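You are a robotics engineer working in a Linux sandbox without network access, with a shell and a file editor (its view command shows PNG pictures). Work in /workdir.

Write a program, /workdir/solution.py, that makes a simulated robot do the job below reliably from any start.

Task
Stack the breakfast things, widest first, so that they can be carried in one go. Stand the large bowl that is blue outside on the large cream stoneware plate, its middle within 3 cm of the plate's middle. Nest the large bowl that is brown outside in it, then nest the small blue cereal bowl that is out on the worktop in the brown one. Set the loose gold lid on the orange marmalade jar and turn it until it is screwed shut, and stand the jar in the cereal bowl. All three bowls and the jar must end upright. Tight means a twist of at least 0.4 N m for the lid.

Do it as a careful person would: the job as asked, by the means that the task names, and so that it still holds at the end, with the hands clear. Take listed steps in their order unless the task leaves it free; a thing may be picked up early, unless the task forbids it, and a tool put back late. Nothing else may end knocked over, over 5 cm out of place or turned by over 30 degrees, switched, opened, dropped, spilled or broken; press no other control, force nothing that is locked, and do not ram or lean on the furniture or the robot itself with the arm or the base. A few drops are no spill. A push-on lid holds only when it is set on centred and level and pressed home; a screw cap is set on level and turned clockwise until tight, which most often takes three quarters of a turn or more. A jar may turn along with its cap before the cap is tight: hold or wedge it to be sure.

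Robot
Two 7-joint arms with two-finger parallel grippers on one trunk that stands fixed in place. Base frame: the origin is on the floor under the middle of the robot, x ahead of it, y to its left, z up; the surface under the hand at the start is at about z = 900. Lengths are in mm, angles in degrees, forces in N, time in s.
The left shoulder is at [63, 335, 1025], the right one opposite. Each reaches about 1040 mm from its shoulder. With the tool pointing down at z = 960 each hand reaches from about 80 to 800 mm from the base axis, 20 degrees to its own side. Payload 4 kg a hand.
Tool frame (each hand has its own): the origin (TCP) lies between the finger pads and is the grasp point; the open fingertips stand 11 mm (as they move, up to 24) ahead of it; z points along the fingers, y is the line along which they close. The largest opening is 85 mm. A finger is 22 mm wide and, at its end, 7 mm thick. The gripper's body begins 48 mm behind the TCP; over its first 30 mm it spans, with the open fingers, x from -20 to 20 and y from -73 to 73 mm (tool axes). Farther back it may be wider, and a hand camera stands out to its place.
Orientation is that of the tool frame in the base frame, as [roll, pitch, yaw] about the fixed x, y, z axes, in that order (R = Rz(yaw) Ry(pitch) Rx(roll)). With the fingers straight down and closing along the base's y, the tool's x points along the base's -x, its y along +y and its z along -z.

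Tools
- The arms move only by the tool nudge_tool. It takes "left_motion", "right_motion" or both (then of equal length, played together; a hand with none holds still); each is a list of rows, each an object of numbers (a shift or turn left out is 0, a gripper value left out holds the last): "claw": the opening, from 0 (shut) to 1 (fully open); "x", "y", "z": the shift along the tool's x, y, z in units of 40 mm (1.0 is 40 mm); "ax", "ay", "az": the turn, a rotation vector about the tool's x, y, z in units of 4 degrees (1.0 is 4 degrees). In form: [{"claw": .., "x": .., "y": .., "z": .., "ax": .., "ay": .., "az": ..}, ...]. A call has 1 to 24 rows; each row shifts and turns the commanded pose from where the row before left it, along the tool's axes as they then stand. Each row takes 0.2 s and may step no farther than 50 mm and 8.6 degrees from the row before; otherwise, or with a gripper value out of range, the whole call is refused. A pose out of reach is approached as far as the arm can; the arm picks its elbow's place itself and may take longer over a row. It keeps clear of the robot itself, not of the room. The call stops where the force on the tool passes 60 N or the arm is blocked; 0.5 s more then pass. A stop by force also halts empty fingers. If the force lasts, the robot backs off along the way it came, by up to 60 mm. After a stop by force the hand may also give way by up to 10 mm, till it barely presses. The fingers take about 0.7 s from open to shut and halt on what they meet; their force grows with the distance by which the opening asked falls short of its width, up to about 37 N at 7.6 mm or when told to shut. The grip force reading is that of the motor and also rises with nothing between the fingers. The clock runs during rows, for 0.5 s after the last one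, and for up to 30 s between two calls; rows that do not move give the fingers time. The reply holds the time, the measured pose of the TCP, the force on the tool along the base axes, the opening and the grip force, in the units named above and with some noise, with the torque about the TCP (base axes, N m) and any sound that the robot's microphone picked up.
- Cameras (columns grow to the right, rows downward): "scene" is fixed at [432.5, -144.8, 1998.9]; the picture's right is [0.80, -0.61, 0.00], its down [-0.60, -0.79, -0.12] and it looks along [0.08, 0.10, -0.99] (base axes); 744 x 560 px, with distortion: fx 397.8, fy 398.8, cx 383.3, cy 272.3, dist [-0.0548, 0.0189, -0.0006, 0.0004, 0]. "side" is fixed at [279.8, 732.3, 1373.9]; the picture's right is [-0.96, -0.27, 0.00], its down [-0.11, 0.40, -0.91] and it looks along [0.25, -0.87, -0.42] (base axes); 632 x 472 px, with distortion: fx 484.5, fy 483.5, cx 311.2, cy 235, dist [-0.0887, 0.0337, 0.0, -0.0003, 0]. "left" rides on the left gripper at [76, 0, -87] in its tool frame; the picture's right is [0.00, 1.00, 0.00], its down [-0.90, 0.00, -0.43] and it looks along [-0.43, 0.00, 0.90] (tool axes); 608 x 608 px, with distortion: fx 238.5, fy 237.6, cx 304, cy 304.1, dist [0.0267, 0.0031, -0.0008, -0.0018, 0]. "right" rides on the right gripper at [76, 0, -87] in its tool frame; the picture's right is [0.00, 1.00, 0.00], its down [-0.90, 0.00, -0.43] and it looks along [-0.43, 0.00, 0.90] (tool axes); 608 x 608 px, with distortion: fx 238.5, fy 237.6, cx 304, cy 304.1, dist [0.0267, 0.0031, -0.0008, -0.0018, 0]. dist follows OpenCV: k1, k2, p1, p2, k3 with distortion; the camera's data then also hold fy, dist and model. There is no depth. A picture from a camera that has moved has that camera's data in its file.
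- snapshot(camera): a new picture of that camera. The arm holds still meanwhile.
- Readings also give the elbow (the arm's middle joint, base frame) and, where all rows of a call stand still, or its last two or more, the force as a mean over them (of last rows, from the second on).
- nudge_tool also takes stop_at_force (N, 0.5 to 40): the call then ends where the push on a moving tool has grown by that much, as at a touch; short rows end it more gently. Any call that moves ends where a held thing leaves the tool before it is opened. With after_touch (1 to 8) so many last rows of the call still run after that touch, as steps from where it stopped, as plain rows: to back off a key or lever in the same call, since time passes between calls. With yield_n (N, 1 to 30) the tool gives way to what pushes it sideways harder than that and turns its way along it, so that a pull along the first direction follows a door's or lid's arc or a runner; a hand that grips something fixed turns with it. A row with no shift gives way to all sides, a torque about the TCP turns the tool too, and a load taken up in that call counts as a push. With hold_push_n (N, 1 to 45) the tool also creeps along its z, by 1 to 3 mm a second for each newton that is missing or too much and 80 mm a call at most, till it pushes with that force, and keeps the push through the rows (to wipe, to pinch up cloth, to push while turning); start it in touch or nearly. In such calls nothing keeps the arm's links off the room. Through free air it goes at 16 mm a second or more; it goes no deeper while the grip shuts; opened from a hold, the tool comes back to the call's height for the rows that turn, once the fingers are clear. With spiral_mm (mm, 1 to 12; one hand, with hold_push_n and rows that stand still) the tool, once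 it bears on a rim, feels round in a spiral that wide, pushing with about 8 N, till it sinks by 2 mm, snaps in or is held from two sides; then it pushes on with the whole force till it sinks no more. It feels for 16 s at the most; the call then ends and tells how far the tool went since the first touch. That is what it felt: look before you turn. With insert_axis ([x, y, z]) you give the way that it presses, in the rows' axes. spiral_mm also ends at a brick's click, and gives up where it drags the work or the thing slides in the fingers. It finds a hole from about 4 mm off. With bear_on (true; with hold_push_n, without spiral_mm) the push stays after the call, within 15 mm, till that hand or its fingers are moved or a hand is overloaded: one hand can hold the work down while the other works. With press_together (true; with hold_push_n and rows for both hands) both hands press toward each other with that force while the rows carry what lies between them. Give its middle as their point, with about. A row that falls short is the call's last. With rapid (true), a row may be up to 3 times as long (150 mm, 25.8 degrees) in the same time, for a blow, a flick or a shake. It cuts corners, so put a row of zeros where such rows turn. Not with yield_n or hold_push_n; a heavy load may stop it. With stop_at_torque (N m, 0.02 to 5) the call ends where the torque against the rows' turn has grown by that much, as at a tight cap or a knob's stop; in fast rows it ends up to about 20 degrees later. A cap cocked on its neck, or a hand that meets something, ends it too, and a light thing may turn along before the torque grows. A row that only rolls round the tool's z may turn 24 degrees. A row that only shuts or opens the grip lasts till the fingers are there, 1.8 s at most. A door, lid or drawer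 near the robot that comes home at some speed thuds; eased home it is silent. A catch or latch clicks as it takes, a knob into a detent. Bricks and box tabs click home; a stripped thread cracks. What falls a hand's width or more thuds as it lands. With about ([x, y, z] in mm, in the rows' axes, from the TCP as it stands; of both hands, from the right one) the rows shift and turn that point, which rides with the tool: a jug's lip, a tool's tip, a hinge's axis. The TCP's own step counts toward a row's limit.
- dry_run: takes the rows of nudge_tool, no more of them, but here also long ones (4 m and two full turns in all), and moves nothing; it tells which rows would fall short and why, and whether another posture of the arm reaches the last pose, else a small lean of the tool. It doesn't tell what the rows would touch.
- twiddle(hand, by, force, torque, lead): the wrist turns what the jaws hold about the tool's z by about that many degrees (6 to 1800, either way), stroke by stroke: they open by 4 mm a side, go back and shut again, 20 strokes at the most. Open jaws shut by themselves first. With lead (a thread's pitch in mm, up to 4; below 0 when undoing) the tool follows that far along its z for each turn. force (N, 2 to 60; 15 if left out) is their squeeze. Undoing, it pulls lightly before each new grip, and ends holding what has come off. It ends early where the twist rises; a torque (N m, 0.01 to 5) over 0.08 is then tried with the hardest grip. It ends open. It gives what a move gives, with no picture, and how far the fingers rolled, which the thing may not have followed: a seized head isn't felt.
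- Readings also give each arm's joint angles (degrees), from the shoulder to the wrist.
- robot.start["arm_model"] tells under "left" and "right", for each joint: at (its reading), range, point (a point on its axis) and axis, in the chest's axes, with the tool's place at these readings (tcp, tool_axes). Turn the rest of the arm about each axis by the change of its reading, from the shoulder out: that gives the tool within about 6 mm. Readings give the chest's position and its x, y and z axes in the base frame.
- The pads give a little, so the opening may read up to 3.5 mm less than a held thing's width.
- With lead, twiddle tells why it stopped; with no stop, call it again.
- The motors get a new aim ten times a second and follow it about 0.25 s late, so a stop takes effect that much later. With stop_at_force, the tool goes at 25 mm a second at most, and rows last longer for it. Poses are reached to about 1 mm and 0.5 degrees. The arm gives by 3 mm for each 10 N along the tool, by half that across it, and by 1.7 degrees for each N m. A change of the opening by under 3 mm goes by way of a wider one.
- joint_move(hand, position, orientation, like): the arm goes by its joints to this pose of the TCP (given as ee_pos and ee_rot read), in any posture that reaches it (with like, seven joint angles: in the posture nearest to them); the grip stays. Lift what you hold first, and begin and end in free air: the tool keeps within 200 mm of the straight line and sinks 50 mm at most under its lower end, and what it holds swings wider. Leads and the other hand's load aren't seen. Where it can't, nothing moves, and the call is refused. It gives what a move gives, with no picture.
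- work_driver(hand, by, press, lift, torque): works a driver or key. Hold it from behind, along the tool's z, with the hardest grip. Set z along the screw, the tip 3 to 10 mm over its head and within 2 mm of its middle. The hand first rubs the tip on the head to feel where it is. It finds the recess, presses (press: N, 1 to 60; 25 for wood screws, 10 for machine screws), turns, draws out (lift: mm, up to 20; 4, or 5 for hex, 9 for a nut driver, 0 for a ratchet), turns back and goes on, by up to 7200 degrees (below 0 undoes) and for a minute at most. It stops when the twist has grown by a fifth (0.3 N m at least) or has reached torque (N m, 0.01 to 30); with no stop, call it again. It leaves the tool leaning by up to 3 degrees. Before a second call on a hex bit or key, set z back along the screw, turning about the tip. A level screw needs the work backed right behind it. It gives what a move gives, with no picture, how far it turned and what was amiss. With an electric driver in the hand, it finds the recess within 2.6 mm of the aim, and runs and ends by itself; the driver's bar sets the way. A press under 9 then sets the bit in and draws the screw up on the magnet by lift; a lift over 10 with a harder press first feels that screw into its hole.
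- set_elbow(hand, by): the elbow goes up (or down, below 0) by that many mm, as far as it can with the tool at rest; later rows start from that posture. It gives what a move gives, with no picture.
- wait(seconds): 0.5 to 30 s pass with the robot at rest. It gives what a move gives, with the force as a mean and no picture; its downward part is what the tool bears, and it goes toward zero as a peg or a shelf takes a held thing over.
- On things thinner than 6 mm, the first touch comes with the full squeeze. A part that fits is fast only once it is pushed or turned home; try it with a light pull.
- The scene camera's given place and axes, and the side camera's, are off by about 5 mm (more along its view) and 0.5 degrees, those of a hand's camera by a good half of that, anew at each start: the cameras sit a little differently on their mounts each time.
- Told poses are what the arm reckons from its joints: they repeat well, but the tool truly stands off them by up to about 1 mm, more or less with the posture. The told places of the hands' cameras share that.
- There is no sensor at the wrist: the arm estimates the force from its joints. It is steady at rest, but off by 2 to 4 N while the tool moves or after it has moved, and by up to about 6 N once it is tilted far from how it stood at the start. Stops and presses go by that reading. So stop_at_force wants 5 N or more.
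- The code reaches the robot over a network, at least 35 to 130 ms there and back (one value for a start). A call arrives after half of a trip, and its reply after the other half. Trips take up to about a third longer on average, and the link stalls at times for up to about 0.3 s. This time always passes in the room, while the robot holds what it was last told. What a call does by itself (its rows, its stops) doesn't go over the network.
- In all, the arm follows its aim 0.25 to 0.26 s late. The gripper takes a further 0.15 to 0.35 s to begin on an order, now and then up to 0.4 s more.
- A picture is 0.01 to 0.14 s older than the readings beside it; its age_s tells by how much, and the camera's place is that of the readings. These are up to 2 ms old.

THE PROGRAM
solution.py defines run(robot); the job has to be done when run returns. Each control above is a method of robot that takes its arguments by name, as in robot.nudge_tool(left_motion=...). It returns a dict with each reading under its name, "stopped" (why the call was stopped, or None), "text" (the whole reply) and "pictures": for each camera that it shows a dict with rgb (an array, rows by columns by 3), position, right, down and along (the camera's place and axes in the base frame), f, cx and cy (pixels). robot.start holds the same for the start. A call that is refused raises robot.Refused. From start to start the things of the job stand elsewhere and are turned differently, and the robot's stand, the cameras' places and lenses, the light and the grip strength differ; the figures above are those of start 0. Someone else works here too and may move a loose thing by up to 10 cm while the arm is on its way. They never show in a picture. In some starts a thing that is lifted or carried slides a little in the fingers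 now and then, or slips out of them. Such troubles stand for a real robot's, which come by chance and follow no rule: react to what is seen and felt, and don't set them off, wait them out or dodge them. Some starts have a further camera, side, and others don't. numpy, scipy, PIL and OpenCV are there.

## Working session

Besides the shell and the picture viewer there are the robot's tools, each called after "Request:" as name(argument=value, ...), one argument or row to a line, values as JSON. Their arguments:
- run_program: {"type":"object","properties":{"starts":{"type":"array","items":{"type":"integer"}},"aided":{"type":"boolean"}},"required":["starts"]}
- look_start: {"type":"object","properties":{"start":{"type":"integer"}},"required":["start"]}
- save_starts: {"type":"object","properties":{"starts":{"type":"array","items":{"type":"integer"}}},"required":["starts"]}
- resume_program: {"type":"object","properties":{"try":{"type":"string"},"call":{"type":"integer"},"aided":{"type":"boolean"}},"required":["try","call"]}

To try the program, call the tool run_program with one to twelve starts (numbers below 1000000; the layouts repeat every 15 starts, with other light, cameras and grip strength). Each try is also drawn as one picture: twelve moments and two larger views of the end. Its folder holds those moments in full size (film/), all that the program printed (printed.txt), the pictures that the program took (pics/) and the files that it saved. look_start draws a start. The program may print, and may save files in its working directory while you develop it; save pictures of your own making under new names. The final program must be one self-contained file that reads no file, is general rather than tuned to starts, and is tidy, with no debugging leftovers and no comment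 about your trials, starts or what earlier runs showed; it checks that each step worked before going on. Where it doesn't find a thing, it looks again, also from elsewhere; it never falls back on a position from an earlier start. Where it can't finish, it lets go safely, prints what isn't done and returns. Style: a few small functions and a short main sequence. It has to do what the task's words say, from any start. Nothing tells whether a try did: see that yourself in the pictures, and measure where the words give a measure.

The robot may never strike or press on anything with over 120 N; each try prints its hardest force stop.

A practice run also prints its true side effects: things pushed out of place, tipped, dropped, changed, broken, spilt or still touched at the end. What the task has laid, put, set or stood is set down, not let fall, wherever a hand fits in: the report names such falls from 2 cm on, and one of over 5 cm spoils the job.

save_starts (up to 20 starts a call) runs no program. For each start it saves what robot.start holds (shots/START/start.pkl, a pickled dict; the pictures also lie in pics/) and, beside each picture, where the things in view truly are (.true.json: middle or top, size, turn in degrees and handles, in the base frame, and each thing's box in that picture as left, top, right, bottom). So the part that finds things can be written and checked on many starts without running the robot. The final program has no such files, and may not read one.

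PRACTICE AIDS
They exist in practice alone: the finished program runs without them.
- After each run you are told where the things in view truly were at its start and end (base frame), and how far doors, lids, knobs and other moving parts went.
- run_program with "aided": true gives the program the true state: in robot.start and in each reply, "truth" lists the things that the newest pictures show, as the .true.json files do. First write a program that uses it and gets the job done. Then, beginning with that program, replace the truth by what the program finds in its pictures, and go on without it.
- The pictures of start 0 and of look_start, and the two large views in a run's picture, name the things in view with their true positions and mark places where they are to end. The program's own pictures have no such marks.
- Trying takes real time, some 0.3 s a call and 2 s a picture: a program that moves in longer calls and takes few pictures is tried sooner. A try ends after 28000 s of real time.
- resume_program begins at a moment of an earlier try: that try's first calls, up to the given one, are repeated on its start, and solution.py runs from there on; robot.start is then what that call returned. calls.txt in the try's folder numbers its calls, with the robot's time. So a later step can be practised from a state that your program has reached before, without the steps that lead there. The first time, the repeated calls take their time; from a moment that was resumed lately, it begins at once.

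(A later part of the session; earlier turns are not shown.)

```bash
cd /workdir && cat dev/p1_vision.py; cat dev/p3_debug.py; cat dev/build.sh; cat dev/pr.sh; ls runs | tail -20
```

```text
"""Stack plate, three bowls and the closed marmalade jar.

Lengths are in mm and angles in degrees, in the base frame.
A thing's place is [x, y, z, tilt x, tilt y]: the middle of its top circle and its tilt as a
rotation vector. A hand's pose is [x, y, z, lean x, lean y, heading]: the TCP, the lean from
straight down as a rotation vector, and the bearing of the side that carries the camera.
"""
from collections import namedtuple
from contextlib import suppress

import cv2
import numpy as np
from scipy.optimize import least_squares
from scipy.spatial.transform import Rotation

WORKTOP = 900.0
UP = np.array([0.0, 0.0, 1.0])
LEVEL = 1 - UP

# edge: radius of the outline that shows in the cue; depth: how far that outline reaches down
# (below 0: it is a bore); wall: the colour outside.
Shape = namedtuple('Shape', 'radius height cue edge depth wall')
SHAPES = {
    'plate': Shape(140, 24, 'white', 139.6, 0, None),
    'blue bowl': Shape(110, 100, 'white', 108.5, 0, 'blue'),
    'brown bowl': Shape(105, 100, 'white', 103.5, 0, 'brown'),
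    'cereal bowl': Shape(75, 68, 'white', 73.5, 0, 'blue'),
    'jar': Shape(36, 103, 'orange', 23.8, -17, None),
    'lid': Shape(31, 14, 'gold', 29.4, 13, None),
    'closed jar': Shape(36, 107, 'gold', 29.4, 13, None),
}

# lean: of the wrist; out, above: the TCP from the middle of the thing's top; opening: before the
# grip; width: the openings that mean a hold; hover: how far back the hand stops to look.
Grip = namedtuple('Grip', 'lean out above opening width hover')
GRIPS = {
    'blue bowl': Grip(22, 105, -22, 46, (2, 30), 77),
    'brown bowl': Grip(22, 100, -22, 46, (2, 30), 77),
    'cereal bowl': Grip(22, 72, -10, 46, (2, 30), 62),
    'jar': Grip(25, 3, -28, 85, (48, 76), 95),
    'lid': Grip(0, 0, 7, 85, (56, 65), 45),
    'closed jar': Grip(25, 3, -30, 85, (48, 76), 90),
}

# mark: what shows of the base past the held thing; rise: of the thing's top over that of its base;
# play: how far off the middle it may end. A nested bowl is let go tipped (tip) and shifted (back)
# away from the fingers, which have no room between the walls.
Seat = namedtuple('Seat', 'base mark rise play tip back')
SEATS = {
    'blue bowl': Seat('plate', 'plate', 84, 12, 0, 0),
    'brown bowl': Seat('blue bowl', 'blue bowl', 24, 15, 7, 1),
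    'cereal bowl': Seat('brown bowl', 'brown bowl', -22, 15, 12, 8),
    'lid': Seat('jar', 'jar', 6, 6, 0, 0),
    'closed jar': Seat('cereal bowl', 'brown bowl', 48, 12, 0, 0),
}

HEADSPACE = 35  # from the jar's mouth down to the marmalade
CLOSE, WIDE = (12, 8, 4, 3), (24, 16, 10, 8, 6, 4, 3)  # pixels searched for edges, round by round


class Trouble(Exception):
    """A step did not go as planned."""


# ---------------------------------------------------------------- geometry

def unit(v):
    return v / (np.linalg.norm(v, axis=-1, keepdims=True) + 1e-9)


def ramp(v, zero, one):
    return np.clip((v - zero) / (one - zero), 0, 1)


def way(bearing):
    a = np.radians(bearing)
    return np.stack([np.cos(a), np.sin(a), 0 * a], -1)


def bearing_of(v):
    return np.degrees(np.arctan2(v[1], v[0]))


def apart(a, b):
    return float(np.hypot(a[0] - b[0], a[1] - b[1]))


def tilt(place):
    return Rotation.from_rotvec([place[3], place[4], 0], degrees=True)


def frame(pose):
    return tilt(pose) * Rotation.from_euler('xz', [180, pose[5]], degrees=True)


def place_of(point, axis):
    slant = np.degrees(np.arctan2(np.hypot(*axis[:2]), axis[2]))
    return np.r_[point, slant * unit(np.array([-axis[1], axis[0]]))]


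def pose_of(point, rotation, near_heading):
    place = place_of(point, rotation.apply(-UP))
    heading = bearing_of((tilt(place).inv() * rotation).apply([1, 0, 0]))
    return np.r_[place, near_heading + (heading - near_heading + 180) % 360 - 180]


def moved(place, pivot, turn, shift):
    """The place after a turn about a pivot and a shift."""
    return place_of(pivot + shift + turn.apply(place[:3] - pivot), (turn * tilt(place)).apply(UP))


def leaning(point, heading, lean=0, toward=0):
    """The pose at a point with the wrist leaning toward a bearing."""
    return np.r_[point, lean * way(toward + 90)[:2], heading]


def shifted(pose, by):
    return np.r_[pose[:3] + by, pose[3:]]


def drawn_back(pose, by):
    return shifted(pose, frame(pose).apply(-by * UP))


def fingertips(opening):
    """How far the fingertips stand ahead of the TCP: they swing on an arc."""
    return np.sqrt(57.5 ** 2 - (opening / 2 - 5.5) ** 2) - 33


# ---------------------------------------------------------------- pictures

def disc(radius):
    return cv2.getStructuringElement(cv2.MORPH_ELLIPSE, (2 * int(radius) + 1,) * 2)


class View:
    """One picture: its camera and its colour cues."""

    def __init__(self, picture):
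        self.picture = picture
        self.eye = np.array(picture['position'], float)
        self.axes = np.array([picture['right'], picture['down'], picture['along']], float)
        light = np.log(cv2.GaussianBlur(picture['rgb'].astype(np.float32), (0, 0), 0.7) + 8)
        pale = light[light.min(2) >= np.percentile(light.min(2), 60)]
        light -= np.median(pale - pale[:, 1:2], 0)
        red, yellow = light[..., 0] - light[..., 1], light[..., 1] - light[..., 2]
        self.cues = {
            'white': light.min(2),
            'dark': -light.max(2),
            'gold': ramp(yellow, 0.1, 0.55) * ramp(red - 0.35 * yellow, 0.22, 0.08),
            'orange': ramp(red, 0.2, 0.55) * ramp(yellow - 0.4 * red, 0, 0.25),
            'blue': ramp(-red - yellow, 0.3, 0.7),
            'brown': ramp(red, 0.1, 0.25) * ramp(yellow, 0.05, 0.2),
        }
        bright = ramp(light[..., 0] - np.percentile(light[..., 0], 70), -0.2, 0.1)
        self.cues['marmalade'] = ramp(self.cues['orange'], 0, 0.5) * bright

    def project(self, points):
        x, y, z = np.moveaxis((points - self.eye) @ self.axes.T, -1, 0)
        z = np.maximum(z, 0.3 * np.hypot(x, y) + 1e-6)
        x, y, p = x / z, y / z, self.picture
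        k1, k2, p1, p2, k3 = p.get('dist', np.zeros(5))
        r = x * x + y * y
        gain = 1 + r * (k1 + r * (k2 + r * k3))
        u = x * gain + 2 * p1 * x * y + p2 * (r + 2 * x * x)
        v = y * gain + p1 * (r + 2 * y * y) + 2 * p2 * x * y
        return np.stack([p['f'] * u + p['cx'], p.get('fy', p['f']) * v + p['cy']], -1)

    def sample(self, cue, pixels):
        """The cue at a grid of pixels; NaN where nothing is seen."""
        return cv2.remap(self.cues[cue], pixels.astype(np.float32), None, cv2.INTER_LINEAR,
                         borderMode=cv2.BORDER_CONSTANT, borderValue=np.nan)

    def hide(self, points):
        """Leave out what lies behind the hull of these points."""
        mask = np.zeros(self.cues['white'].shape, np.uint8)
        cv2.fillConvexPoly(mask, cv2.convexHull(self.project(points).astype(np.int32)), 1)
        mask = cv2.dilate(mask, np.ones((7, 7))) > 0
        for cue in self.cues.values():
            cue[mask] = np.nan

    def hide_thing(self, name, place):
        ring = (SHAPES[name].radius + 2) * way(np.arange(0, 360, 6))
        belly = 0.85 * ring - SHAPES[name].height / 2 * UP
        self.hide(place[:3] + tilt(place).apply(np.vstack([ring, belly])))

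    def hide_gripper(self, pose, opening):
        y, z = opening / 2, fingertips(opening)
        parts = ((11, [(y, z), (y + 8, z), (y, z - 40), (y + 16, z - 25)]),
                 (12, [(y + 10, z - 40), (y + 31, z - 45), (74, -72), (40, -72)]),
                 (20, [(y + 2, z - 40), (y + 14, z - 40), (25, -78), (5, -78)]),
                 (32, [(0, -62), (38, -62), (38, -80), (0, -80)]))
        for side in (-1, 1):
            for half, profile in parts:
                corners = [(x, side * b, c) for x in (-half, half) for b, c in profile]
                self.hide(pose[:3] + frame(pose).apply(corners))


def fit_outline(view, cue, outline, guess, doubt, reaches):
    """Fit outline(values) -> (points, tangents) to edges where the cue rises toward the inside.

    Gives the values, the share of the outline that is in view and the share of that on edges.
    """
    values = guess = np.array(guess, float)
    for reach in reaches:
        points, tangents = outline(values)
        pixels = view.project(points)
        inward = unit(view.project(points + tangents) - pixels)[:, ::-1] * [1, -1]
        steps = np.arange(-reach - 1, reach + 1.1, 0.5)
        profile = view.sample(cue, pixels[:, None] + steps[:, None] * inward[:, None])
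        rise, steps = profile[:, 2:] - profile[:, :-2], steps[1:-1]
        seen = np.isfinite(rise[:, np.abs(steps) <= 3]).all(1)
        rise = np.maximum(np.nan_to_num(rise), 0)
        dip = profile - np.fmin.accumulate(profile[:, ::-1], 1)[:, ::-1]
        doubtful = 0.5 * (steps / reach) ** 2 + np.nan_to_num(dip[:, 2:]) / 0.4
        best = np.argmax(np.tanh(rise / 0.3) * np.exp(-doubtful), 1)
        weight = rise ** 2 * (np.abs(steps - steps[best, None]) <= 1)
        edges = pixels + (weight @ steps / (weight.sum(1) + 1e-12))[:, None] * inward
        found = seen & (weight.max(1) > 0.04 ** 2)

        def misses(v):
            return ((view.project(outline(v)[0]) - edges) * inward).sum(1)[found]

        def residuals(v):
            miss = misses(v) * 3 / reach
            return np.r_[np.sign(miss) * np.sqrt(np.log1p(miss ** 2)), (v - guess) / doubt]

        values = least_squares(residuals, values, ftol=1e-4).x
    return values, seen.mean(), (np.abs(misses(values)) < 2).sum() / max(seen.sum(), 1)


def mount_error(view, pose, opening):
    """How far a hand's camera is off its told place, from the outline of the finger pads."""
    lines = [(np.array([7, opening / 2, 0]), np.array([-6, opening / 2, 0]), 8),
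             (np.array([-11, opening / 2, -7]), np.array([-11, opening / 2, -34]), 14)]
    points = np.vstack([np.linspace(a, b, n) * [1, side, 1] + fingertips(opening) * UP
                        for side in (-1, 1) for a, b, n in lines])
    tangents = np.vstack([np.tile(side * unit(b - a), (n, 1))
                          for side in (-1, 1) for a, b, n in lines])
    tool = frame(pose)
    error, _, match = fit_outline(
        view, 'dark', lambda e: (pose[:3] + tool.apply(points - e), tool.apply(tangents)),
        np.zeros(3), 4, (14, 8, 4, 2))
    return error if match > 0.8 else None


def measure(view, name, guesses, doubt, placed=np.asarray):
    """A thing's place, as placed(values) fitted to its outline; None if it is not seen.

    The further guesses are tried only where the first one does not fit well.
    """
    shape, outward = SHAPES[name], way(np.arange(0, 360, 3))
    along = way(np.arange(0, 360, 3) + 90)

    def outline(values):
        place = placed(values)
        axes = tilt(place).as_matrix().T
        points = place[:3] + shape.edge * outward @ axes
        facing = ((view.eye - points) * (outward @ axes)).sum(1)
        lower = (facing * shape.depth > 0)[:, None]
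        return points - lower * abs(shape.depth) * axes[2], along @ axes

    fits = [fit_outline(view, shape.cue, outline, guesses[0], doubt, CLOSE)]
    if fits[0][1] < 0.27 or fits[0][2] < 0.8:
        fits += [fit_outline(view, shape.cue, outline, guess, doubt, reaches)
                 for guess in guesses[1:] for reaches in (CLOSE, WIDE)]
    values, seen, match = max(fits, key=lambda fit: fit[1] * (fit[2] - 0.6))
    return placed(values) if seen > 0.2 and match > 0.65 else None


def likeness(view, shape, grid, cell):
    """For each point of a level grid: how much of the outline round it is matched, and seen."""
    cue = view.sample(shape.cue, view.project(grid))
    slope = np.gradient(cv2.GaussianBlur(cue, (5, 5), 1.1))[::-1]
    strength = np.sqrt(slope[0] ** 2 + slope[1] ** 2 + 0.04 ** 2)
    span = np.arange(-(shape.edge // cell) - 2, shape.edge // cell + 3) * cell
    x, y = np.meshgrid(span, span)
    ring = ramp(np.abs(np.hypot(x, y) - shape.edge), 1.5 * cell, 0)
    ring /= ring.sum()
    matched = sum(cv2.filter2D(np.nan_to_num(s / strength), -1, -ring * along / shape.edge)
                  for s, along in zip(slope, (x, y)))
    return matched, cv2.filter2D(np.isfinite(strength).astype(np.float32), -1, ring)


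def filling(view, grid, cell):
    """Like likeness, for the jar: its glass hardly shows, so go by the patch of marmalade."""
    cue = view.sample('marmalade', view.project(grid - HEADSPACE * UP))
    seen = np.isfinite(cue).astype(np.float32)

    def mean(values, radius):
        patch = disc(radius / cell)
        return cv2.filter2D(np.nan_to_num(values), -1, patch / patch.sum())

    return 1.4 * (mean(cue, 30) - mean(cue, 66)), mean(seen, 30)


def wall_colour(view, shape, grid):
    """For each point of a level grid: whether a bowl's wall there has the colour, and is seen."""
    toward = unit((view.eye - grid) * LEVEL)
    wall = grid + 0.93 * shape.radius * toward - 0.22 * shape.height * UP
    colour = view.sample(shape.wall, view.project(wall))
    seen = np.isfinite(colour) & ((unit(view.eye - wall) * toward).sum(-1) > 0.45)
    return np.where(seen, colour, 0), seen


def search(views, name, middle, spread, cell=3.0):
    """The likeliest place of an upright thing whose top is level with middle, and its score."""
    shape = SHAPES[name]
    x, y = np.meshgrid(*(np.arange(-s - shape.radius, s + shape.radius, cell) for s in spread))
    grid = middle[:3] + np.stack([x, y, 0 * x], -1)
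    matched, seen = zip(*(filling(view, grid, cell) if name == 'jar'
                          else likeness(view, shape, grid, cell) for view in views))
    slack = np.ones((5, 5) if len(views) > 1 else (1, 1))
    score = sum(0.7 * cv2.dilate(m, slack) + 0.3 * m for m in matched) / (sum(seen) + 0.2)
    if shape.wall:
        coloured, seen = zip(*(wall_colour(view, shape, grid) for view in views))
        score *= 0.3 + 0.7 * (sum(coloured) + 0.12) / (sum(seen) + 0.2)
    score[(np.abs(x) > spread[0]) | (np.abs(y) > spread[1])] = 0
    best = np.unravel_index(np.argmax(score), score.shape)
    return np.r_[grid[best], 0, 0], score[best]



# DEBUG
import pickle
np.set_printoptions(precision=1, suppress=True, linewidth=200)
TRUE = {}
_print, _dbg = print, open('dbg.txt', 'w')
def dbg(*a): _print(*a, file=_dbg, flush=True)
def print(*a): _print(*a); dbg('!!', *a)
def _name(o):
    if 'centre' not in o: return None
    n = o['name']
    if n == 'serving bowl': return 'blue bowl' if max(o['size']) > 215 else 'brown bowl'
    return {'large stoneware plate': 'plate', 'orange marmalade jar': 'jar'}.get(n, n)
class Spy:
    def __init__(s, robot):
        s.r = robot; s.start = robot.start; s.Refused = robot.Refused; s.n = 0; s.log = []; s.note(robot.start)
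    def note(s, r):
        s.last = r
        t = r.get('truth') or []
        if r.get('pictures'):
            for o in t:
                if _name(o) in SHAPES: TRUE[_name(o)] = o
            s.log.append(dict({k: v for k, v in r.items() if k not in ('pictures', 'text')}, call=s.n, cams=list(r['pictures']), eyes=[np.array(p['position']) for p in r['pictures'].values()]))
            pickle.dump(s.log, open('log.pkl', 'wb'))
    def __getattr__(s, f):
        def call(**kw):
            r = getattr(s.r, f)(**kw); s.n += 1; s.note(r)
            if f == 'snapshot': dbg(f'#{s.n} snap', kw['camera']); return r
            h = kw.get('hand') or ('left' if 'left_motion' in kw else 'right')
            extra = [l for l in r['text'].split('\n') if not l.startswith(('left_', 'right_', 'chest', 'time_s', 'truth', 'stopped')) and 'joints allow' not in l]
            import sys
            fr = sys._getframe(1); names = []
            while fr and len(names) < 4: names.append(fr.f_code.co_name); fr = fr.f_back
            st = r['stopped'] or ''
            if 'changed by as much' in st: st = 'TOUCH'
            dbg(f'#{s.n}', r['time_s'], h[0], '<'.join(names[1:3]), np.array(r[h + '_ee_pos']), 'F', np.array(r[h + '_contact_force']), 'Tz', r[h + '_torque'][2], 'o', r[h + '_opening'], r[h + '_finger_force'], 'j', np.round(r[h + '_joint angles']).astype(int).tolist(), st[:300], ' '.join(extra)[:300])
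            return r
        return call
_measure, _search, _run = measure, search, run
def _true(name):
    o = TRUE.get('lid' if name == 'closed jar' else name)
    if not o: return ''
    return f"TRUE {np.array(o['centre']).astype(int)} top {o['centre'][2] + (7 if name == 'closed jar' else SHAPES[name].height / 2)} tilt {o['tilt']} yaw {o['yaw']}"
_fit, FITS = fit_outline, []
def fit_outline(*a):
    r = _fit(*a); FITS.append(r); return r
def measure(view, name, guesses, doubt, placed=np.asarray):
    FITS.clear()
    p = _measure(view, name, guesses, doubt, placed)
    b = max(FITS, key=lambda f: f[1] * (f[2] - .6))
    g = np.array(guesses[0]) if placed is np.asarray else placed(np.zeros(6))
    dbg('    ' + 'HM'[placed is np.asarray], name, g, '->', p, f'seen {b[1]:.2f} match {b[2]:.2f} n{len(FITS)}', _true(name)); return p
def search(views, name, *a, **k):
    p, sc = _search(views, name, *a, **k)
    dbg('    S', name, len(views), p[:3], round(float(sc), 2)); return p, sc
def run(robot):
    _run(Spy(robot))
#!/bin/bash
cd /workdir
if [ "$1" = final ]; then cat dev/p1_vision.py dev/p2_task.py > solution.py; else cat dev/p1_vision.py dev/p2_task.py dev/p3_debug.py $1 > solution.py; fi
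python3 -c "import ast;ast.parse(open('solution.py').read())"; date
#!/bin/bash
# pr.sh run from to : log lines between calls, without joints
awk -v a=$2 -v b=$3 '/^#[0-9]+/{n=substr($1,2)+0} n>=a&&n<=b' /workdir/runs/$1/dbg.txt | sed -E 's/ j \[[^]]*\]//; s/ +/ /g; s/\[ /[/g' | cut -c1-200
009_start1
009_start2
009_start3
009_start4
009_start5
009_start6
010_start1
010_start2
010_start3
010_start4
010_start5
010_start6
011_start3
012_start1
013_start1
013_start2
013_start3
013_start5
013_start7
013_start9
```

```bash
cd /workdir && dev/pr.sh 013_start7 0 45; ls runs/013_start7 runs/013_start7/film | head -40
```

```text
 S plate 3 [446. -48. 924.] 0.82
 S blue bowl 3 [428. 222. 1000.] 0.74
 S brown bowl 3 [382. -346. 1000.] 0.7
 S cereal bowl 3 [799. 170. 968.] 0.79
 S jar 3 [631. 44. 1003.] 0.75
 S lid 3 [636. 181. 914.] 0.8
#1 6.6 r move<travel [361.9 -235.5 1218.2] F [-1.8 -0.9 -1.1] Tz -0.04 o 85.1 0.1 
#2 11.9 r move<travel [359.6 -369.2 1220.7] F [-2.1 0.4 -1.9] Tz -0.13 o 85.1 0.1 
#3 17.4 l move<travel [328.6 208.4 1150.9] F [1.2 -1. 1.4] Tz 0.13 o 46.2 0.0 
#4 22.7 l move<travel [306.2 278.5 1109.7] F [0.8 -0.8 0.6] Tz 0.05 o 46.2 0.1 
#5 24.3 l move<travel [306.8 278.2 1049.9] F [1.8 -0.8 0.3] Tz 0.12 o 46.2 0.0 
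#6 snap left
 S blue bowl 1 [424. 218. 1000.] 0.53
 M blue bowl [428. 222. 1000. 0. 0.] -> [422. 220.4 999.9 0. -0.1] seen 0.84 match 0.87 n1 TRUE [420 220 950] top 1000.0 tilt 0 yaw -90.0
#7 25.6 l move<pick_up [307.9 273.6 1027.7] F [1.2 -0.6 0.9] Tz 0.16 o 46.2 0.0 
#8 28.7 l feel<<genexpr> [327.1 264.3 977.3] F [1.1 -0.7 1.3] Tz 0.13 o 46.2 0.1 
#9 30.1 l grip<pick_up [327.5 265.3 976.5] F [0. 0. 0.9] Tz 0.07 o 12.9 22.2 
#10 31.9 l move<carry [327.2 265.1 997.3] F [-0.1 -0.7 -5. ] Tz 0.15 o 16.3 20.6 
#11 32.9 l check_hold<carry [327.4 264.9 997.3] F [0.3 -1.6 -5.3] Tz 0.16 o 16.3 19.6 
#12 snap left
 H blue bowl [421.8 220.1 1020. 0.3 0.2] -> [421.9 215.4 1006.9 4.6 7.1] seen 0.43 match 0.81 n33 TRUE [415 219 957] top 1007.0 tilt 8 yaw -93.0
#13 35.5 l move<carry [326.9 265.5 1016.5] F [0.5 -1.1 -5.5] Tz 0.0 o 19.6 18.4 
#14 36.5 l check_hold<carry [326.6 265. 1016. ] F [1.1 -0.9 -6.2] Tz 0.05 o 19.6 17.5 
#15 snap left
 H blue bowl [421.4 216. 1026.1 4.6 7.1] -> [418.3 215.8 1012.9 8.9 13.8] seen 0.61 match 0.85 n33 TRUE [407 223 963] top 1013.0 tilt 16 yaw -94.0
!! Trouble: the blue bowl has slid in the fingers
#16 42.1 l move<carry [333.5 267.8 989.1] F [0.9 -0.9 -7.3] Tz 0.11 o 20.0 17.6 
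#17 44.0 l feel<put_back [334.3 267.8 987.3] F [1. -1.8 -6.8] Tz 0.17 o 20.0 17.5 left hand out of reach, approached as far as the arm can: row 2 (row 2: joint 4 at its end (1 is at the shoulder); sho
#18 45.0 l feel<put_back [334.1 267.7 985.1] F [0.7 -1.9 -6.9] Tz 0.25 o 20.0 17.6 left hand out of reach, approached as far as the arm can: row 2 (row 2: joint 4 at its end (1 is at the shoulder); sh
#19 46.2 l grip<let_go [335.2 267.8 984.8] F [0.8 -1.8 -1.4] Tz 0.1 o 30.7 0.6 
#20 49.3 l move<let_go [288.8 292.5 1054.6] F [2.4 -2. -0.6] Tz 0.08 o 30.7 0.1 
#21 50.3 l move<travel [288.4 292.2 1110.2] F [1.9 -1.2 -1.1] Tz -0.1 o 30.7 0.1 
#22 52.5 l move<travel [391.6 151. 1129.9] F [-0.1 -0.3 -0.2] Tz -0.02 o 85.1 0.1 
#23 53.5 l move<travel [390.1 151.7 1130. ] F [-0.2 0. 0.4] Tz -0.01 o 85.1 0.0 
#24 snap left
 S blue bowl 1 [416.9 226.2 1000. ] 0.48
 M blue bowl [422.9 220.2 1000. 0. 0. ] -> [415.8 231.8 1000.4 -6.2 -1. ] seen 0.82 match 0.98 n1 TRUE [416 226 950] top 1000.0 tilt 0 yaw -93.0
#25 55.9 l move<travel [281.7 226. 1111.1] F [0.9 -0.3 -0.3] Tz 0.04 o 46.2 0.1 
#26 57.5 l move<travel [282.1 225.5 1048.6] F [1.5 -1.9 0.4] Tz 0.17 o 46.2 0.1 
#27 snap left
 S blue bowl 1 [419.8 225.8 1000.4] 0.57
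 M blue bowl [415.8 231.8 1000.4 -6.2 -1. ] -> [418. 225.8 999.6 -0. -0.3] seen 0.84 match 0.97 n1 TRUE [416 226 950] top 1000.0 tilt 0 yaw -93.0
#28 58.9 l move<pick_up [292.4 215.9 1026.4] F [-0.2 -0.8 0.6] Tz 0.18 o 46.2 0.1 
#29 61.9 l feel<<genexpr> [313.9 216.2 977.2] F [0. -1.3 0.2] Tz 0.18 o 46.2 0.1 
#30 64.6 l grip<pick_up [314.1 215.8 976.3] F [0.8 -0.6 0. ] Tz 0.18 o 13.7 21.8 
#31 65.9 l move<carry [314. 215.7 998.1] F [1. -1.6 -6.8] Tz 0.08 o 17.8 19.7 
#32 67.6 l check_hold<carry [314. 215.7 997.8] F [-0.7 -1.6 -4.7] Tz 0.13 o 17.8 19.5 
#33 snap left
 H blue bowl [417.9 225.8 1021.4 -0.2 -0.3] -> [420.9 226.5 1006.2 -0.4 8.5] seen 0.48 match 1.00 n33 TRUE [412 226 957] top 1007.0 tilt 9 yaw -93.0
#34 70.4 l move<carry [313.5 215.7 1016.9] F [0. -0.9 -7.3] Tz 0.1 o 20.4 18.4 
#35 71.4 l check_hold<carry [313.5 215.7 1016.7] F [0. -0.9 -7.5] Tz 0.11 o 20.4 18.5 
#36 snap left
 H blue bowl [420.5 226.5 1024.5 -0.5 8.9] -> [418.3 226.4 1013.7 -0.7 16. ] seen 0.62 match 0.97 n33 TRUE [404 226 965] top 1015.0 tilt 16 yaw -92.0
!! Trouble: the blue bowl has slid in the fingers
#37 74.8 l move<carry [317. 214.8 986.9] F [-0.7 -0.5 -7. ] Tz 0.02 o 20.4 18.4 
#38 76.4 l feel<put_back [317.7 215.2 974.1] F [-0.4 -0.1 -5.1] Tz 0.12 o 20.4 17.8 left hand out of reach, approached as far as the arm can: row 4 (row 4: joint 4 at its end (1 is at the shoulder); s
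#39 77.6 l feel<put_back [317.3 215.2 973.6] F [0.2 0.3 -2.7] Tz 0.16 o 20.4 17.5 
#40 78.8 l grip<let_go [317.1 215. 974.1] F [-0.6 -0.9 -0.3] Tz 0.22 o 30.7 0.1 
#41 81.2 l move<let_go [263.9 210.1 1041.2] F [0.8 -1.9 -0.4] Tz 0.17 o 31.1 0.2 
#42 82.4 l move<travel [263.6 209.9 1110.1] F [1.5 -0.9 -0.5] Tz 0.17 o 31.1 0.1 
#43 84.9 l move<travel [386.3 157. 1129.8] F [0.1 -0.5 0. ] Tz -0.01 o 85.1 0.1 
#44 85.9 l move<travel [385.6 156.4 1129.5] F [-0.2 -0.8 -0.1] Tz 0.01 o 85.1 0.1 
#45 snap left
 S blue bowl 1 [420.2 227.5 1000. ] 0.48
 M blue bowl [418.2 225.5 1000. 0. 0. ] -> [417.2 233. 1000.2 -6.6 -2.4] seen 0.82 match 0.98 n1 TRUE [419 226 950] top 1000.0 tilt 0 yaw -92.0
runs/013_start7:
calls.txt
dbg.txt
film
film.png
log.pkl
pics
printed.txt
solution.py

runs/013_start7/film:
00_0s.png
01_17s.png
02_35s.png
03_56s.png
04_75s.png
05_95s.png
06_113s.png
07_135s.png
08_159s.png
09_187s.png
10_220s.png
11_258s.png
```

```bash
cd /workdir && grep -n '!!' runs/013_start2/dbg.txt | head; grep -n 'steady_jar' runs/013_start2/dbg.txt | head -8 | cut -c1-330
```

```text
245:!! Trouble: the right hand did not get there (stopped in row 1 (right hand): the arm was blocked (upper arm on something outside); the commanded pose is now the measured one)
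297:!! Trouble: the right hand did not get there (fell short)
301:!! Trouble: the right hand did not get there (fell short)
303:!! Trouble: the right hand did not get there (fell short)
305:!! Trouble: the right hand did not get there (fell short)
307:!! Trouble: the right hand did not get there (fell short)
309:!! Trouble: the right hand did not get there (fell short)
312:!! Not done: screw the lid tight; stand the jar in the cereal bowl
201:#134 208.7 r move<steady_jar [ 454.2  256.8 1125.2] F [ 1.4 -1.7 -3.3] Tz -0.01 o 85.1 0.0 j [91, 33, 24, 94, 97, 39, -128]  
202:#135 211.9 r move<steady_jar [453.5 256.4 964.4] F [ 1.7 -1.5 -1.4] Tz 0.02 o 85.1 0.1 j [89, 49, 22, 102, 116, 45, -160]  
206:#137 213.2 r move<steady_jar [467.1 262.2 961.4] F [ 3.3 -2.5 -2.3] Tz 0.39 o 85.1 0.0 j [88, 50, 22, 100, 117, 44, -160]  
208:#139 218.3 r grip<steady_jar [514.1 285.9 948.8] F [ 1.3 -1.9 -2.6] Tz 0.08 o 71.0 36.7 j [83, 55, 22, 91, 117, 40, -158]  
263:#187 318.6 r move<steady_jar [ 452.7  256.8 1125.4] F [ 1.3 -2.8 -3.3] Tz 0.3 o 84.8 0.1 j [46, 41, -50, 93, 116, 74, -116]  hardest press of base, trunk or arm so far: 58 N stops so far: 1
264:#188 321.8 r move<steady_jar [453.1 257.  964.9] F [ 2.3 -1.8 -1.5] Tz 0.1 o 84.8 0.1 j [50, 57, -42, 100, 130, 82, -134]  hardest press of base, trunk or arm so far: 58 N stops so far: 1
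268:#190 323.1 r move<steady_jar [466.8 262.4 961.5] F [ 1.5 -3.4 -3.7] Tz 0.19 o 84.8 0.0 j [49, 58, -42, 98, 131, 80, -133]  hardest press of base, trunk or arm so far: 58 N stops so far: 1
270:#192 328.2 r grip<steady_jar [514.6 285.9 949. ] F [ 2.8 -1.2 -3.6] Tz 0.06 o 71.0 36.4 j [47, 61, -40, 90, 134, 75, -131]  hardest press of base, trunk or arm so far: 58 N stops so far: 1
```

View /workdir/runs/013_start2/film.png

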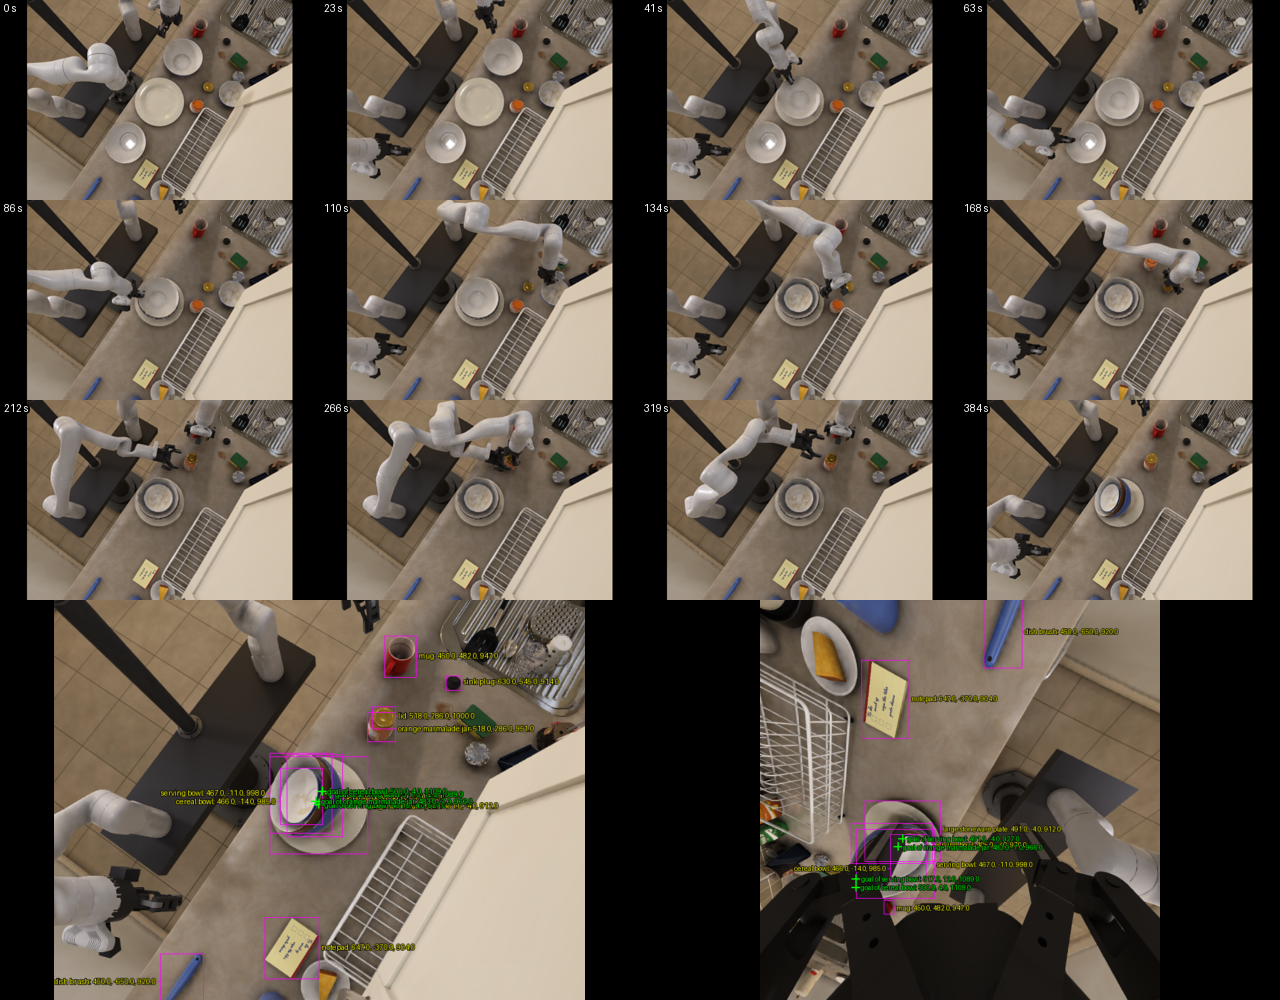

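```bash
cd /workdir && sed -n 190,312p runs/013_start2/dbg.txt | sed -E 's/ +/ /g; s/\[ /[/g; s/hardest press.*//' | cut -c1-230 | grep -v mean_twist
```

```text
 S lid 1 [518.7 287.1 1008.5] 0.82
 M lid [519.7 286.1 1008.5 -0.1 0.1] -> [518.9 286.1 1007.8 -0.1 0.1] seen 1.00 match 1.00 n1 TRUE [517 287 1002] top 1009.0 tilt 0 yaw -85.0
#127 191.7 l move<travel [518.3 288.2 1110. ] F [-1.4 0.1 0.8] Tz -0.28 o 85.1 0.0 j [-143, -29, -118, 69, -26, 96, -51] 
#128 195.2 l move<travel [505.3 322.9 1109.6] F [0.2 -0.5 1.1] Tz -0.02 o 85.1 0.1 j [-153, -23, -133, 72, -16, 92, 17] 
#129 198.6 l move<travel [493.2 357.7 1109.4] F [0.1 -1.8 1.5] Tz 0.13 o 85.1 0.2 j [-157, -21, -134, 74, -15, 91, 90] 
#130 199.6 l move<travel [493.2 357.3 1109.5] F [-0.3 0. 1.9] Tz 0.05 o 85.1 0.1 j [-157, -21, -134, 74, -15, 91, 91] 
#131 snap left
 S closed jar 1 [518.9 286.1 1007.8] 0.82
 M closed jar [518.9 286.1 1007.8 -0. 0. ] -> [518.6 287.3 1007. -0. -0. ] seen 1.00 match 1.00 n1 TRUE [517 287 1002] top 1009.0 tilt 0 yaw -85.0
#132 204.0 r move<travel [300.1 -49.5 1199.9] F [1.5 -1.2 -1.3] Tz 0.0 o 85.1 0.0 j [36, 9, -17, 68, 3, 103, -27] 
#133 205.0 r move<travel [299.6 -50.6 1200.1] F [-0.1 -0.5 -0.5] Tz 0.11 o 85.1 0.0 j [36, 9, -17, 69, 2, 103, -27] 
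#134 208.7 r move<steady_jar [454.2 256.8 1125.2] F [1.4 -1.7 -3.3] Tz -0.01 o 85.1 0.0 j [91, 33, 24, 94, 97, 39, -128] 
#135 211.9 r move<steady_jar [453.5 256.4 964.4] F [1.7 -1.5 -1.4] Tz 0.02 o 85.1 0.1 j [89, 49, 22, 102, 116, 45, -160] 
#136 snap left
 S closed jar 1 [518.6 287.3 1007. ] 0.82
 M closed jar [518.6 287.3 1007. -0. -0. ] -> [518.5 287.2 1006.6 -0. -0. ] seen 1.00 match 1.00 n1 TRUE [517 287 1002] top 1009.0 tilt 0 yaw -85.0
#137 213.2 r move<steady_jar [467.1 262.2 961.4] F [3.3 -2.5 -2.3] Tz 0.39 o 85.1 0.0 j [88, 50, 22, 100, 117, 44, -160] 
#138 216.4 r feel<<genexpr> [514. 286.3 948.1] F [2.4 -2.6 -2.5] Tz 0.34 o 85.1 0.0 j [83, 55, 22, 91, 117, 40, -158] 
#139 218.3 r grip<steady_jar [514.1 285.9 948.8] F [1.3 -1.9 -2.6] Tz 0.08 o 71.0 36.7 j [83, 55, 22, 91, 117, 40, -158] 
#140 221.7 l move<turn_lid [505.5 322.2 1109.2] F [-0.1 1.1 1.9] Tz 0.05 o 85.1 0.1 j [-146, -27, -118, 71, -24, 95, 23] 
#141 225.1 l move<turn_lid [518.4 287.1 1106.5] F [0.2 0.7 0.9] Tz -0.21 o 85.1 0.1 j [-138, -35, -103, 69, -35, 100, -44] 
#142 226.7 l move<turn_lid [518.7 286.8 1046. ] F [-0.3 0.3 1.8] Tz 0.05 o 85.1 0.0 j [-137, -38, -104, 78, -36, 91, -42] 
#143 snap left
 S closed jar 1 [518.5 287.2 1006.6] 0.8
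 M closed jar [518.5 287.2 1006.6 -0. -0. ] -> [519. 286.7 1008.7 -0. -0. ] seen 1.00 match 0.96 n1 TRUE [517 287 1002] top 1009.0 tilt 0 yaw -85.0
#144 229.2 l feel<<genexpr> [518.7 286.8 1014. ] F [-1.4 0.9 0.7] Tz -0.12 o 85.1 0.1 j [-136, -39, -104, 83, -38, 86, -40] 
#145 231.1 l grip<turn_lid [518.7 286.8 1014.3] F [-1.6 0.5 0.5] Tz -0.16 o 60.2 36.3 j [-136, -39, -104, 83, -38, 86, -40] 
#146 235.8 l turn_lid<screw_shut [517.9 287.7 1013.4] F [0.3 1.7 1.1] Tz -0.15 o 60.2 36.6 j [-143, -31, -123, 84, -26, 80, 30] 
#147 237.0 l grip<turn_lid [518.5 287.3 1014.7] F [0.2 0. 1.8] Tz -0.12 o 73.3 0.1 j [-143, -31, -123, 83, -26, 80, 30] 
#148 238.9 l turn_lid<screw_shut [518.6 287.8 1014.2] F [-0.8 0.9 0.5] Tz -0.11 o 73.3 0.0 j [-134, -47, -92, 83, -47, 94, -32] 
#149 240.8 l grip<turn_lid [518.5 287.1 1014.6] F [0.5 -0.1 1.5] Tz -0.07 o 60.5 36.3 j [-134, -47, -92, 83, -47, 94, -32] 
#150 245.6 l turn_lid<screw_shut [518. 287.9 1013.7] F [-1.1 2.1 1.8] Tz -0.1 o 60.5 36.0 j [-138, -36, -110, 83, -34, 84, 38] 
#151 246.8 l grip<turn_lid [519. 286.7 1014.8] F [0.3 0.6 1.2] Tz -0.11 o 73.3 0.1 j [-138, -36, -110, 83, -34, 84, 37] 
#152 248.6 l turn_lid<screw_shut [518.7 287.2 1014.8] F [1.1 0.1 0.9] Tz -0.03 o 73.6 0.0 j [-134, -48, -90, 83, -48, 95, -31] 
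#153 250.6 l grip<turn_lid [518.7 287.1 1014.6] F [0.2 -0.7 0.4] Tz -0.05 o 60.8 36.8 j [-134, -48, -90, 83, -48, 95, -31] 
#154 256.0 l turn_lid<screw_shut [518.4 287.9 1013.4] F [-0.8 1.8 0.9] Tz 0.09 o 60.8 36.9 j [-137, -37, -108, 83, -35, 84, 38] 
#155 258.1 l grip<turn_lid [518.5 287.1 1014.6] F [-0.1 0.4 0.6] Tz 0.17 o 72.3 0.1 j [-137, -37, -108, 83, -35, 85, 38] 
#156 259.9 l turn_lid<screw_shut [518.2 287.4 1014.2] F [0.9 -0.5 1.5] Tz 0.01 o 72.3 0.1 j [-134, -49, -88, 83, -49, 96, -30] 
#157 261.8 l grip<turn_lid [518.5 287.4 1014.6] F [0.8 -0.2 -0.5] Tz -0.01 o 61.1 36.5 j [-134, -49, -88, 83, -49, 96, -30] 
#158 263.6 l turn_lid<screw_shut [518.6 287.4 1014.4] F [0.1 -1.3 2.3] Tz -0.07 o 61.1 36.7 j [-134, -47, -92, 83, -47, 94, -16] stopped in row 5 (left hand): the torque grew by the amount asked; the commanded pose is now the meas
#159 265.8 l turn_lid<screw_shut [518.5 287.1 1014.3] F [3.5 -0.4 1.8] Tz 0.52 o 61.1 36.5 j [-134, -46, -93, 83, -46, 92, -10] 
#164 272.1 l grip<turn_lid [519.4 287.4 1014.2] F [1.9 -1.1 1.1] Tz 0.0 o 73.0 0.0 j [-135, -45, -95, 83, -45, 92, -4] 
#169 278.1 l grip<screw_shut [519.4 287.4 1014.1] F [0.3 0.4 1.5] Tz -0.03 o 84.8 0.1 j [-135, -45, -95, 83, -45, 92, -4] 
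#170 279.5 l move<screw_shut [518.2 287.1 1110.3] F [1.2 0.3 0.8] Tz -0.13 o 84.8 0.0 j [-138, -40, -93, 68, -42, 105, -9] 
#171 280.7 r grip<release_jar [514.1 285.9 948.9] F [2.1 -3.5 -4.6] Tz 0.2 o 84.8 0.0 j [83, 55, 22, 90, 115, 40, -157] 
#172 282.5 r move<release_jar [447.5 256.9 967.3] F [2.8 -2.5 -3.4] Tz 0.32 o 84.8 0.1 j [90, 49, 22, 101, 113, 46, -158] 
#173 288.0 r move<release_jar [450.8 255.8 991.8] F [-0.7 -1.6 -3.9] Tz -0.06 o 84.8 0.1 j [38, 79, -81, 99, 154, 108, -106] stopped in row 1 (right hand): the arm was blocked (upper arm on something outside); the commanded pose i
!! Trouble: the right hand did not get there (stopped in row 1 (right hand): the arm was blocked (upper arm on something outside); the commanded pose is now the measured one)
#174 288.8 r grip<let_go [450.7 255.8 991.9] F [-0.3 -1.3 -3.8] Tz -0.12 o 84.8 0.1 j [38, 79, -81, 99, 154, 108, -106] 
#175 291.4 r move<let_go [360.8 216.3 1013.9] F [0.6 -1.8 -3.1] Tz -0.01 o 84.8 0.1 j [49, 60, -64, 109, 129, 108, -130] 
#176 293.5 r move<travel [361.3 216. 1109.1] F [2.6 -3.4 -4.7] Tz 0.34 o 84.8 0.1 j [48, 45, -64, 105, 118, 97, -123] 
#177 298.5 r move<travel [360.2 -370.4 1219.9] F [1.3 -1.2 0.6] Tz 0.03 o 84.8 0.0 j [-82, 35, -128, 82, 33, 105, -100] 
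#178 300.1 l move<travel [486.9 218.2 1136.9] F [1.1 -1. -0.7] Tz -0.04 o 84.8 0.1 j [-126, -38, -89, 67, -41, 108, -43] 
#179 301.1 l move<travel [487.7 217.1 1136.9] F [0.6 -0.9 0.2] Tz 0.02 o 84.8 0.0 j [-126, -38, -89, 67, -41, 108, -43] 
#180 snap left
 S closed jar 1 [519. 286.7 1007. ] 0.82
 M closed jar [519. 286.7 1007. 0. 0. ] -> [518.4 286.1 1006. -0. 0. ] seen 1.00 match 1.00 n1 TRUE [517 287 1000] top 1007.0 tilt 0 yaw 9.0
#181 304.6 l move<travel [489.2 287.9 1123.4] F [0.6 0.4 0.5] Tz 0.02 o 84.8 0.1 j [-136, -29, -106, 72, -28, 99, 25] 
#182 307.8 l move<travel [493.3 357.6 1110.4] F [1.9 -1.1 1.5] Tz 0.1 o 84.8 0.1 j [-150, -24, -122, 74, -20, 93, 95] 
#183 308.8 l move<travel [492. 356.7 1109.4] F [0.7 -0.8 1.4] Tz 0.14 o 84.8 0.0 j [-150, -24, -122, 74, -20, 92, 95] 
#184 snap left
 S closed jar 1 [518.4 286.1 1006. ] 0.82
 M closed jar [518.4 286.1 1006. -0. 0. ] -> [518.5 287.4 1004.4 -0. 0. ] seen 1.00 match 1.00 n1 TRUE [517 287 1000] top 1007.0 tilt 0 yaw 9.0
#185 313.2 r move<travel [300.8 -49.3 1199. ] F [0.9 -0.3 1. ] Tz -0.06 o 84.8 0.1 j [1, 29, -92, 68, 31, 110, -56] 
#186 314.2 r move<travel [299.3 -49.6 1200.1] F [1. -0.2 1. ] Tz -0.05 o 84.8 0.1 j [1, 29, -92, 68, 31, 110, -56] 
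#187 318.6 r move<steady_jar [452.7 256.8 1125.4] F [1.3 -2.8 -3.3] Tz 0.3 o 84.8 0.1 j [46, 41, -50, 93, 116, 74, -116] 
#188 321.8 r move<steady_jar [453.1 257. 964.9] F [2.3 -1.8 -1.5] Tz 0.1 o 84.8 0.1 j [50, 57, -42, 100, 130, 82, -134] 
#189 snap left
 S closed jar 1 [518.5 287.4 1004.4] 0.82
 M closed jar [518.5 287.4 1004.4 -0. 0. ] -> [518.5 287.3 1003.9 -0. 0. ] seen 1.00 match 1.00 n1 TRUE [517 287 1000] top 1007.0 tilt 0 yaw 9.0
#190 323.1 r move<steady_jar [466.8 262.4 961.5] F [1.5 -3.4 -3.7] Tz 0.19 o 84.8 0.0 j [49, 58, -42, 98, 131, 80, -133] 
#191 326.3 r feel<<genexpr> [514.7 285.7 949. ] F [2.1 -1.7 -4. ] Tz 0.12 o 84.8 0.1 j [47, 61, -40, 90, 134, 75, -131] 
#192 328.2 r grip<steady_jar [514.6 285.9 949. ] F [2.8 -1.2 -3.6] Tz 0.06 o 71.0 36.4 j [47, 61, -40, 90, 134, 75, -131] 
#193 331.6 l move<turn_lid [505.5 322.6 1106.7] F [0.3 -0.1 0.4] Tz 0.03 o 84.8 0.0 j [-141, -32, -106, 72, -30, 97, 29] 
#194 335.0 l move<turn_lid [518.4 287.3 1104.4] F [-0.3 -0.3 0.9] Tz -0.05 o 84.8 0.0 j [-137, -41, -91, 69, -43, 105, -38] 
#195 336.6 l move<turn_lid [518.6 286.5 1043.6] F [0.9 -0.2 2.5] Tz -0.01 o 84.8 0.1 j [-135, -45, -91, 79, -45, 97, -34] 
#196 snap left
 S closed jar 1 [520.5 287.3 1003.9] 0.8
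 M closed jar [518.5 287.3 1003.9 -0. 0. ] -> [519.4 286.5 1006.2 -0. -0. ] seen 1.00 match 0.94 n1 TRUE [517 287 1000] top 1007.0 tilt 0 yaw 8.0
#197 339.0 l feel<<genexpr> [519.1 286.7 1011.9] F [0.6 -0.3 1. ] Tz 0.03 o 84.8 0.1 j [-134, -46, -92, 83, -47, 93, -32] 
#198 340.9 l grip<turn_lid [518.9 286.6 1012.1] F [1.7 0.3 2.2] Tz -0.13 o 61.1 37.1 j [-134, -47, -92, 83, -47, 93, -32] 
#199 341.9 l turn_lid<screw_shut [518.6 286.1 1012.1] F [-0.9 -0.8 2.7] Tz -0.43 o 61.1 36.3 j [-134, -46, -93, 83, -46, 93, -30] stopped in row 2 (left hand): the torque grew by the amount asked; the commanded pose is now the mea
#200 344.1 l turn_lid<screw_shut [518.8 286.1 1012.1] F [0.5 -2.7 0.6] Tz 0.83 o 61.1 36.1 j [-134, -46, -94, 83, -46, 92, -25] 
#205 350.2 l grip<turn_lid [519. 286.1 1011.8] F [-0.1 -0.8 0.5] Tz 0.0 o 72.3 0.0 j [-134, -45, -95, 83, -44, 91, -19] 
#210 357.0 l grip<turn_lid [518.9 286.4 1012.2] F [-0.9 -0.5 0.1] Tz -0.11 o 60.5 36.3 j [-134, -45, -95, 83, -44, 91, -19] 
#211 359.6 l turn_lid<screw_shut [519.2 286.4 1012.9] F [1.2 0.4 2.7] Tz -0.14 o 60.5 36.3 j [-134, -50, -86, 83, -51, 97, -73] 
#212 360.9 l grip<screw_shut [521.3 288.7 1009. ] F [9.2 4. -4.8] Tz -0.1 o 83.2 0.1 j [-134, -51, -87, 83, -51, 97, -73] 
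#213 362.4 l move<screw_shut [519.4 286.8 1113. ] F [0.5 0.4 0.6] Tz -0.13 o 85.1 0.1 j [-138, -42, -88, 67, -45, 108, -81] 
#214 363.6 r grip<release_jar [514.5 285.6 948.9] F [0.6 -2.2 -2.8] Tz 0.06 o 84.8 0.1 j [48, 62, -39, 89, 134, 76, -131] 
#215 365.4 r move<release_jar [447.3 256.2 966.5] F [1.8 -3.6 -3.5] Tz 0.33 o 84.8 0.1 j [51, 57, -42, 99, 129, 84, -135] 
#216 369.4 r move<release_jar [447.9 256.3 1097.1] F [2.1 -3. -2.9] Tz 0.29 o 84.8 0.2 j [40, 84, -108, 94, 165, 115, -77] right hand out of reach, approached as far as the arm can: row 5 (row 5: the arm would meet the other arm; 
!! Trouble: the right hand did not get there (fell short)
#217 370.2 r grip<let_go [447.9 256.3 1096.6] F [1.6 -2.6 -3.1] Tz 0.16 o 84.8 0.1 j [40, 84, -107, 94, 165, 115, -77] 
#218 372.6 r move<let_go [365.8 220. 1118.1] F [2.5 -3.1 -3.9] Tz 0.27 o 84.8 0.1 j [42, 64, -90, 102, 136, 117, -103] right hand out of reach, approached as far as the arm can: row 9 (row 9: the arm would meet the other arm; shor
#219 374.4 r move<travel [364.7 131.7 1133.5] F [1.4 -2.4 -1.3] Tz 0.23 o 84.8 0.1 j [29, 48, -94, 111, 111, 107, -123] right hand out of reach, approached as far as the arm can: row 6 (row 6: the arm would meet the other arm; sho
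!! Trouble: the right hand did not get there (fell short)
#220 375.2 r move<travel [364.6 131.7 1133.6] F [1.5 -2.7 -2.1] Tz 0.18 o 84.8 0.1 j [29, 48, -94, 111, 111, 107, -123] right hand out of reach, approached as far as the arm can: row 1 (row 1: the arm would meet the other arm; sho
!! Trouble: the right hand did not get there (fell short)
#221 376.0 r move<travel [364.7 131.7 1133.5] F [1.3 -2.3 -1.8] Tz 0.12 o 84.8 0.1 j [29, 48, -94, 111, 111, 107, -123] right hand out of reach, approached as far as the arm can: row 1 (row 1: the arm would meet the other arm; sho
!! Trouble: the right hand did not get there (fell short)
#222 376.8 r move<travel [364.7 131.7 1133.5] F [1. -2.3 -1.9] Tz 0.05 o 84.8 0.1 j [29, 48, -94, 111, 111, 107, -123] right hand out of reach, approached as far as the arm can: row 1 (row 1: the arm would meet the other arm; shor
!! Trouble: the right hand did not get there (fell short)
#223 377.6 r move<travel [364.7 131.7 1133.5] F [0.8 -2.4 -1.9] Tz 0.05 o 84.8 0.0 j [29, 48, -94, 111, 111, 107, -123] right hand out of reach, approached as far as the arm can: row 1 (row 1: the arm would meet the other arm; sho
!! Trouble: the right hand did not get there (fell short)
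#224 380.2 l move<travel [359.5 369.2 1220. ] F [0.9 -0.6 -0.7] Tz 0.04 o 85.1 0.1 j [-95, -16, -52, 82, -25, 102, -28] 
#225 384.4 r move<travel [359.8 -370.5 1219.1] F [0.6 -0.5 0.3] Tz 0.01 o 84.8 0.1 j [-82, 36, -129, 82, 34, 105, -101] 
!! Not done: screw the lid tight; stand the jar in the cereal bowl
```

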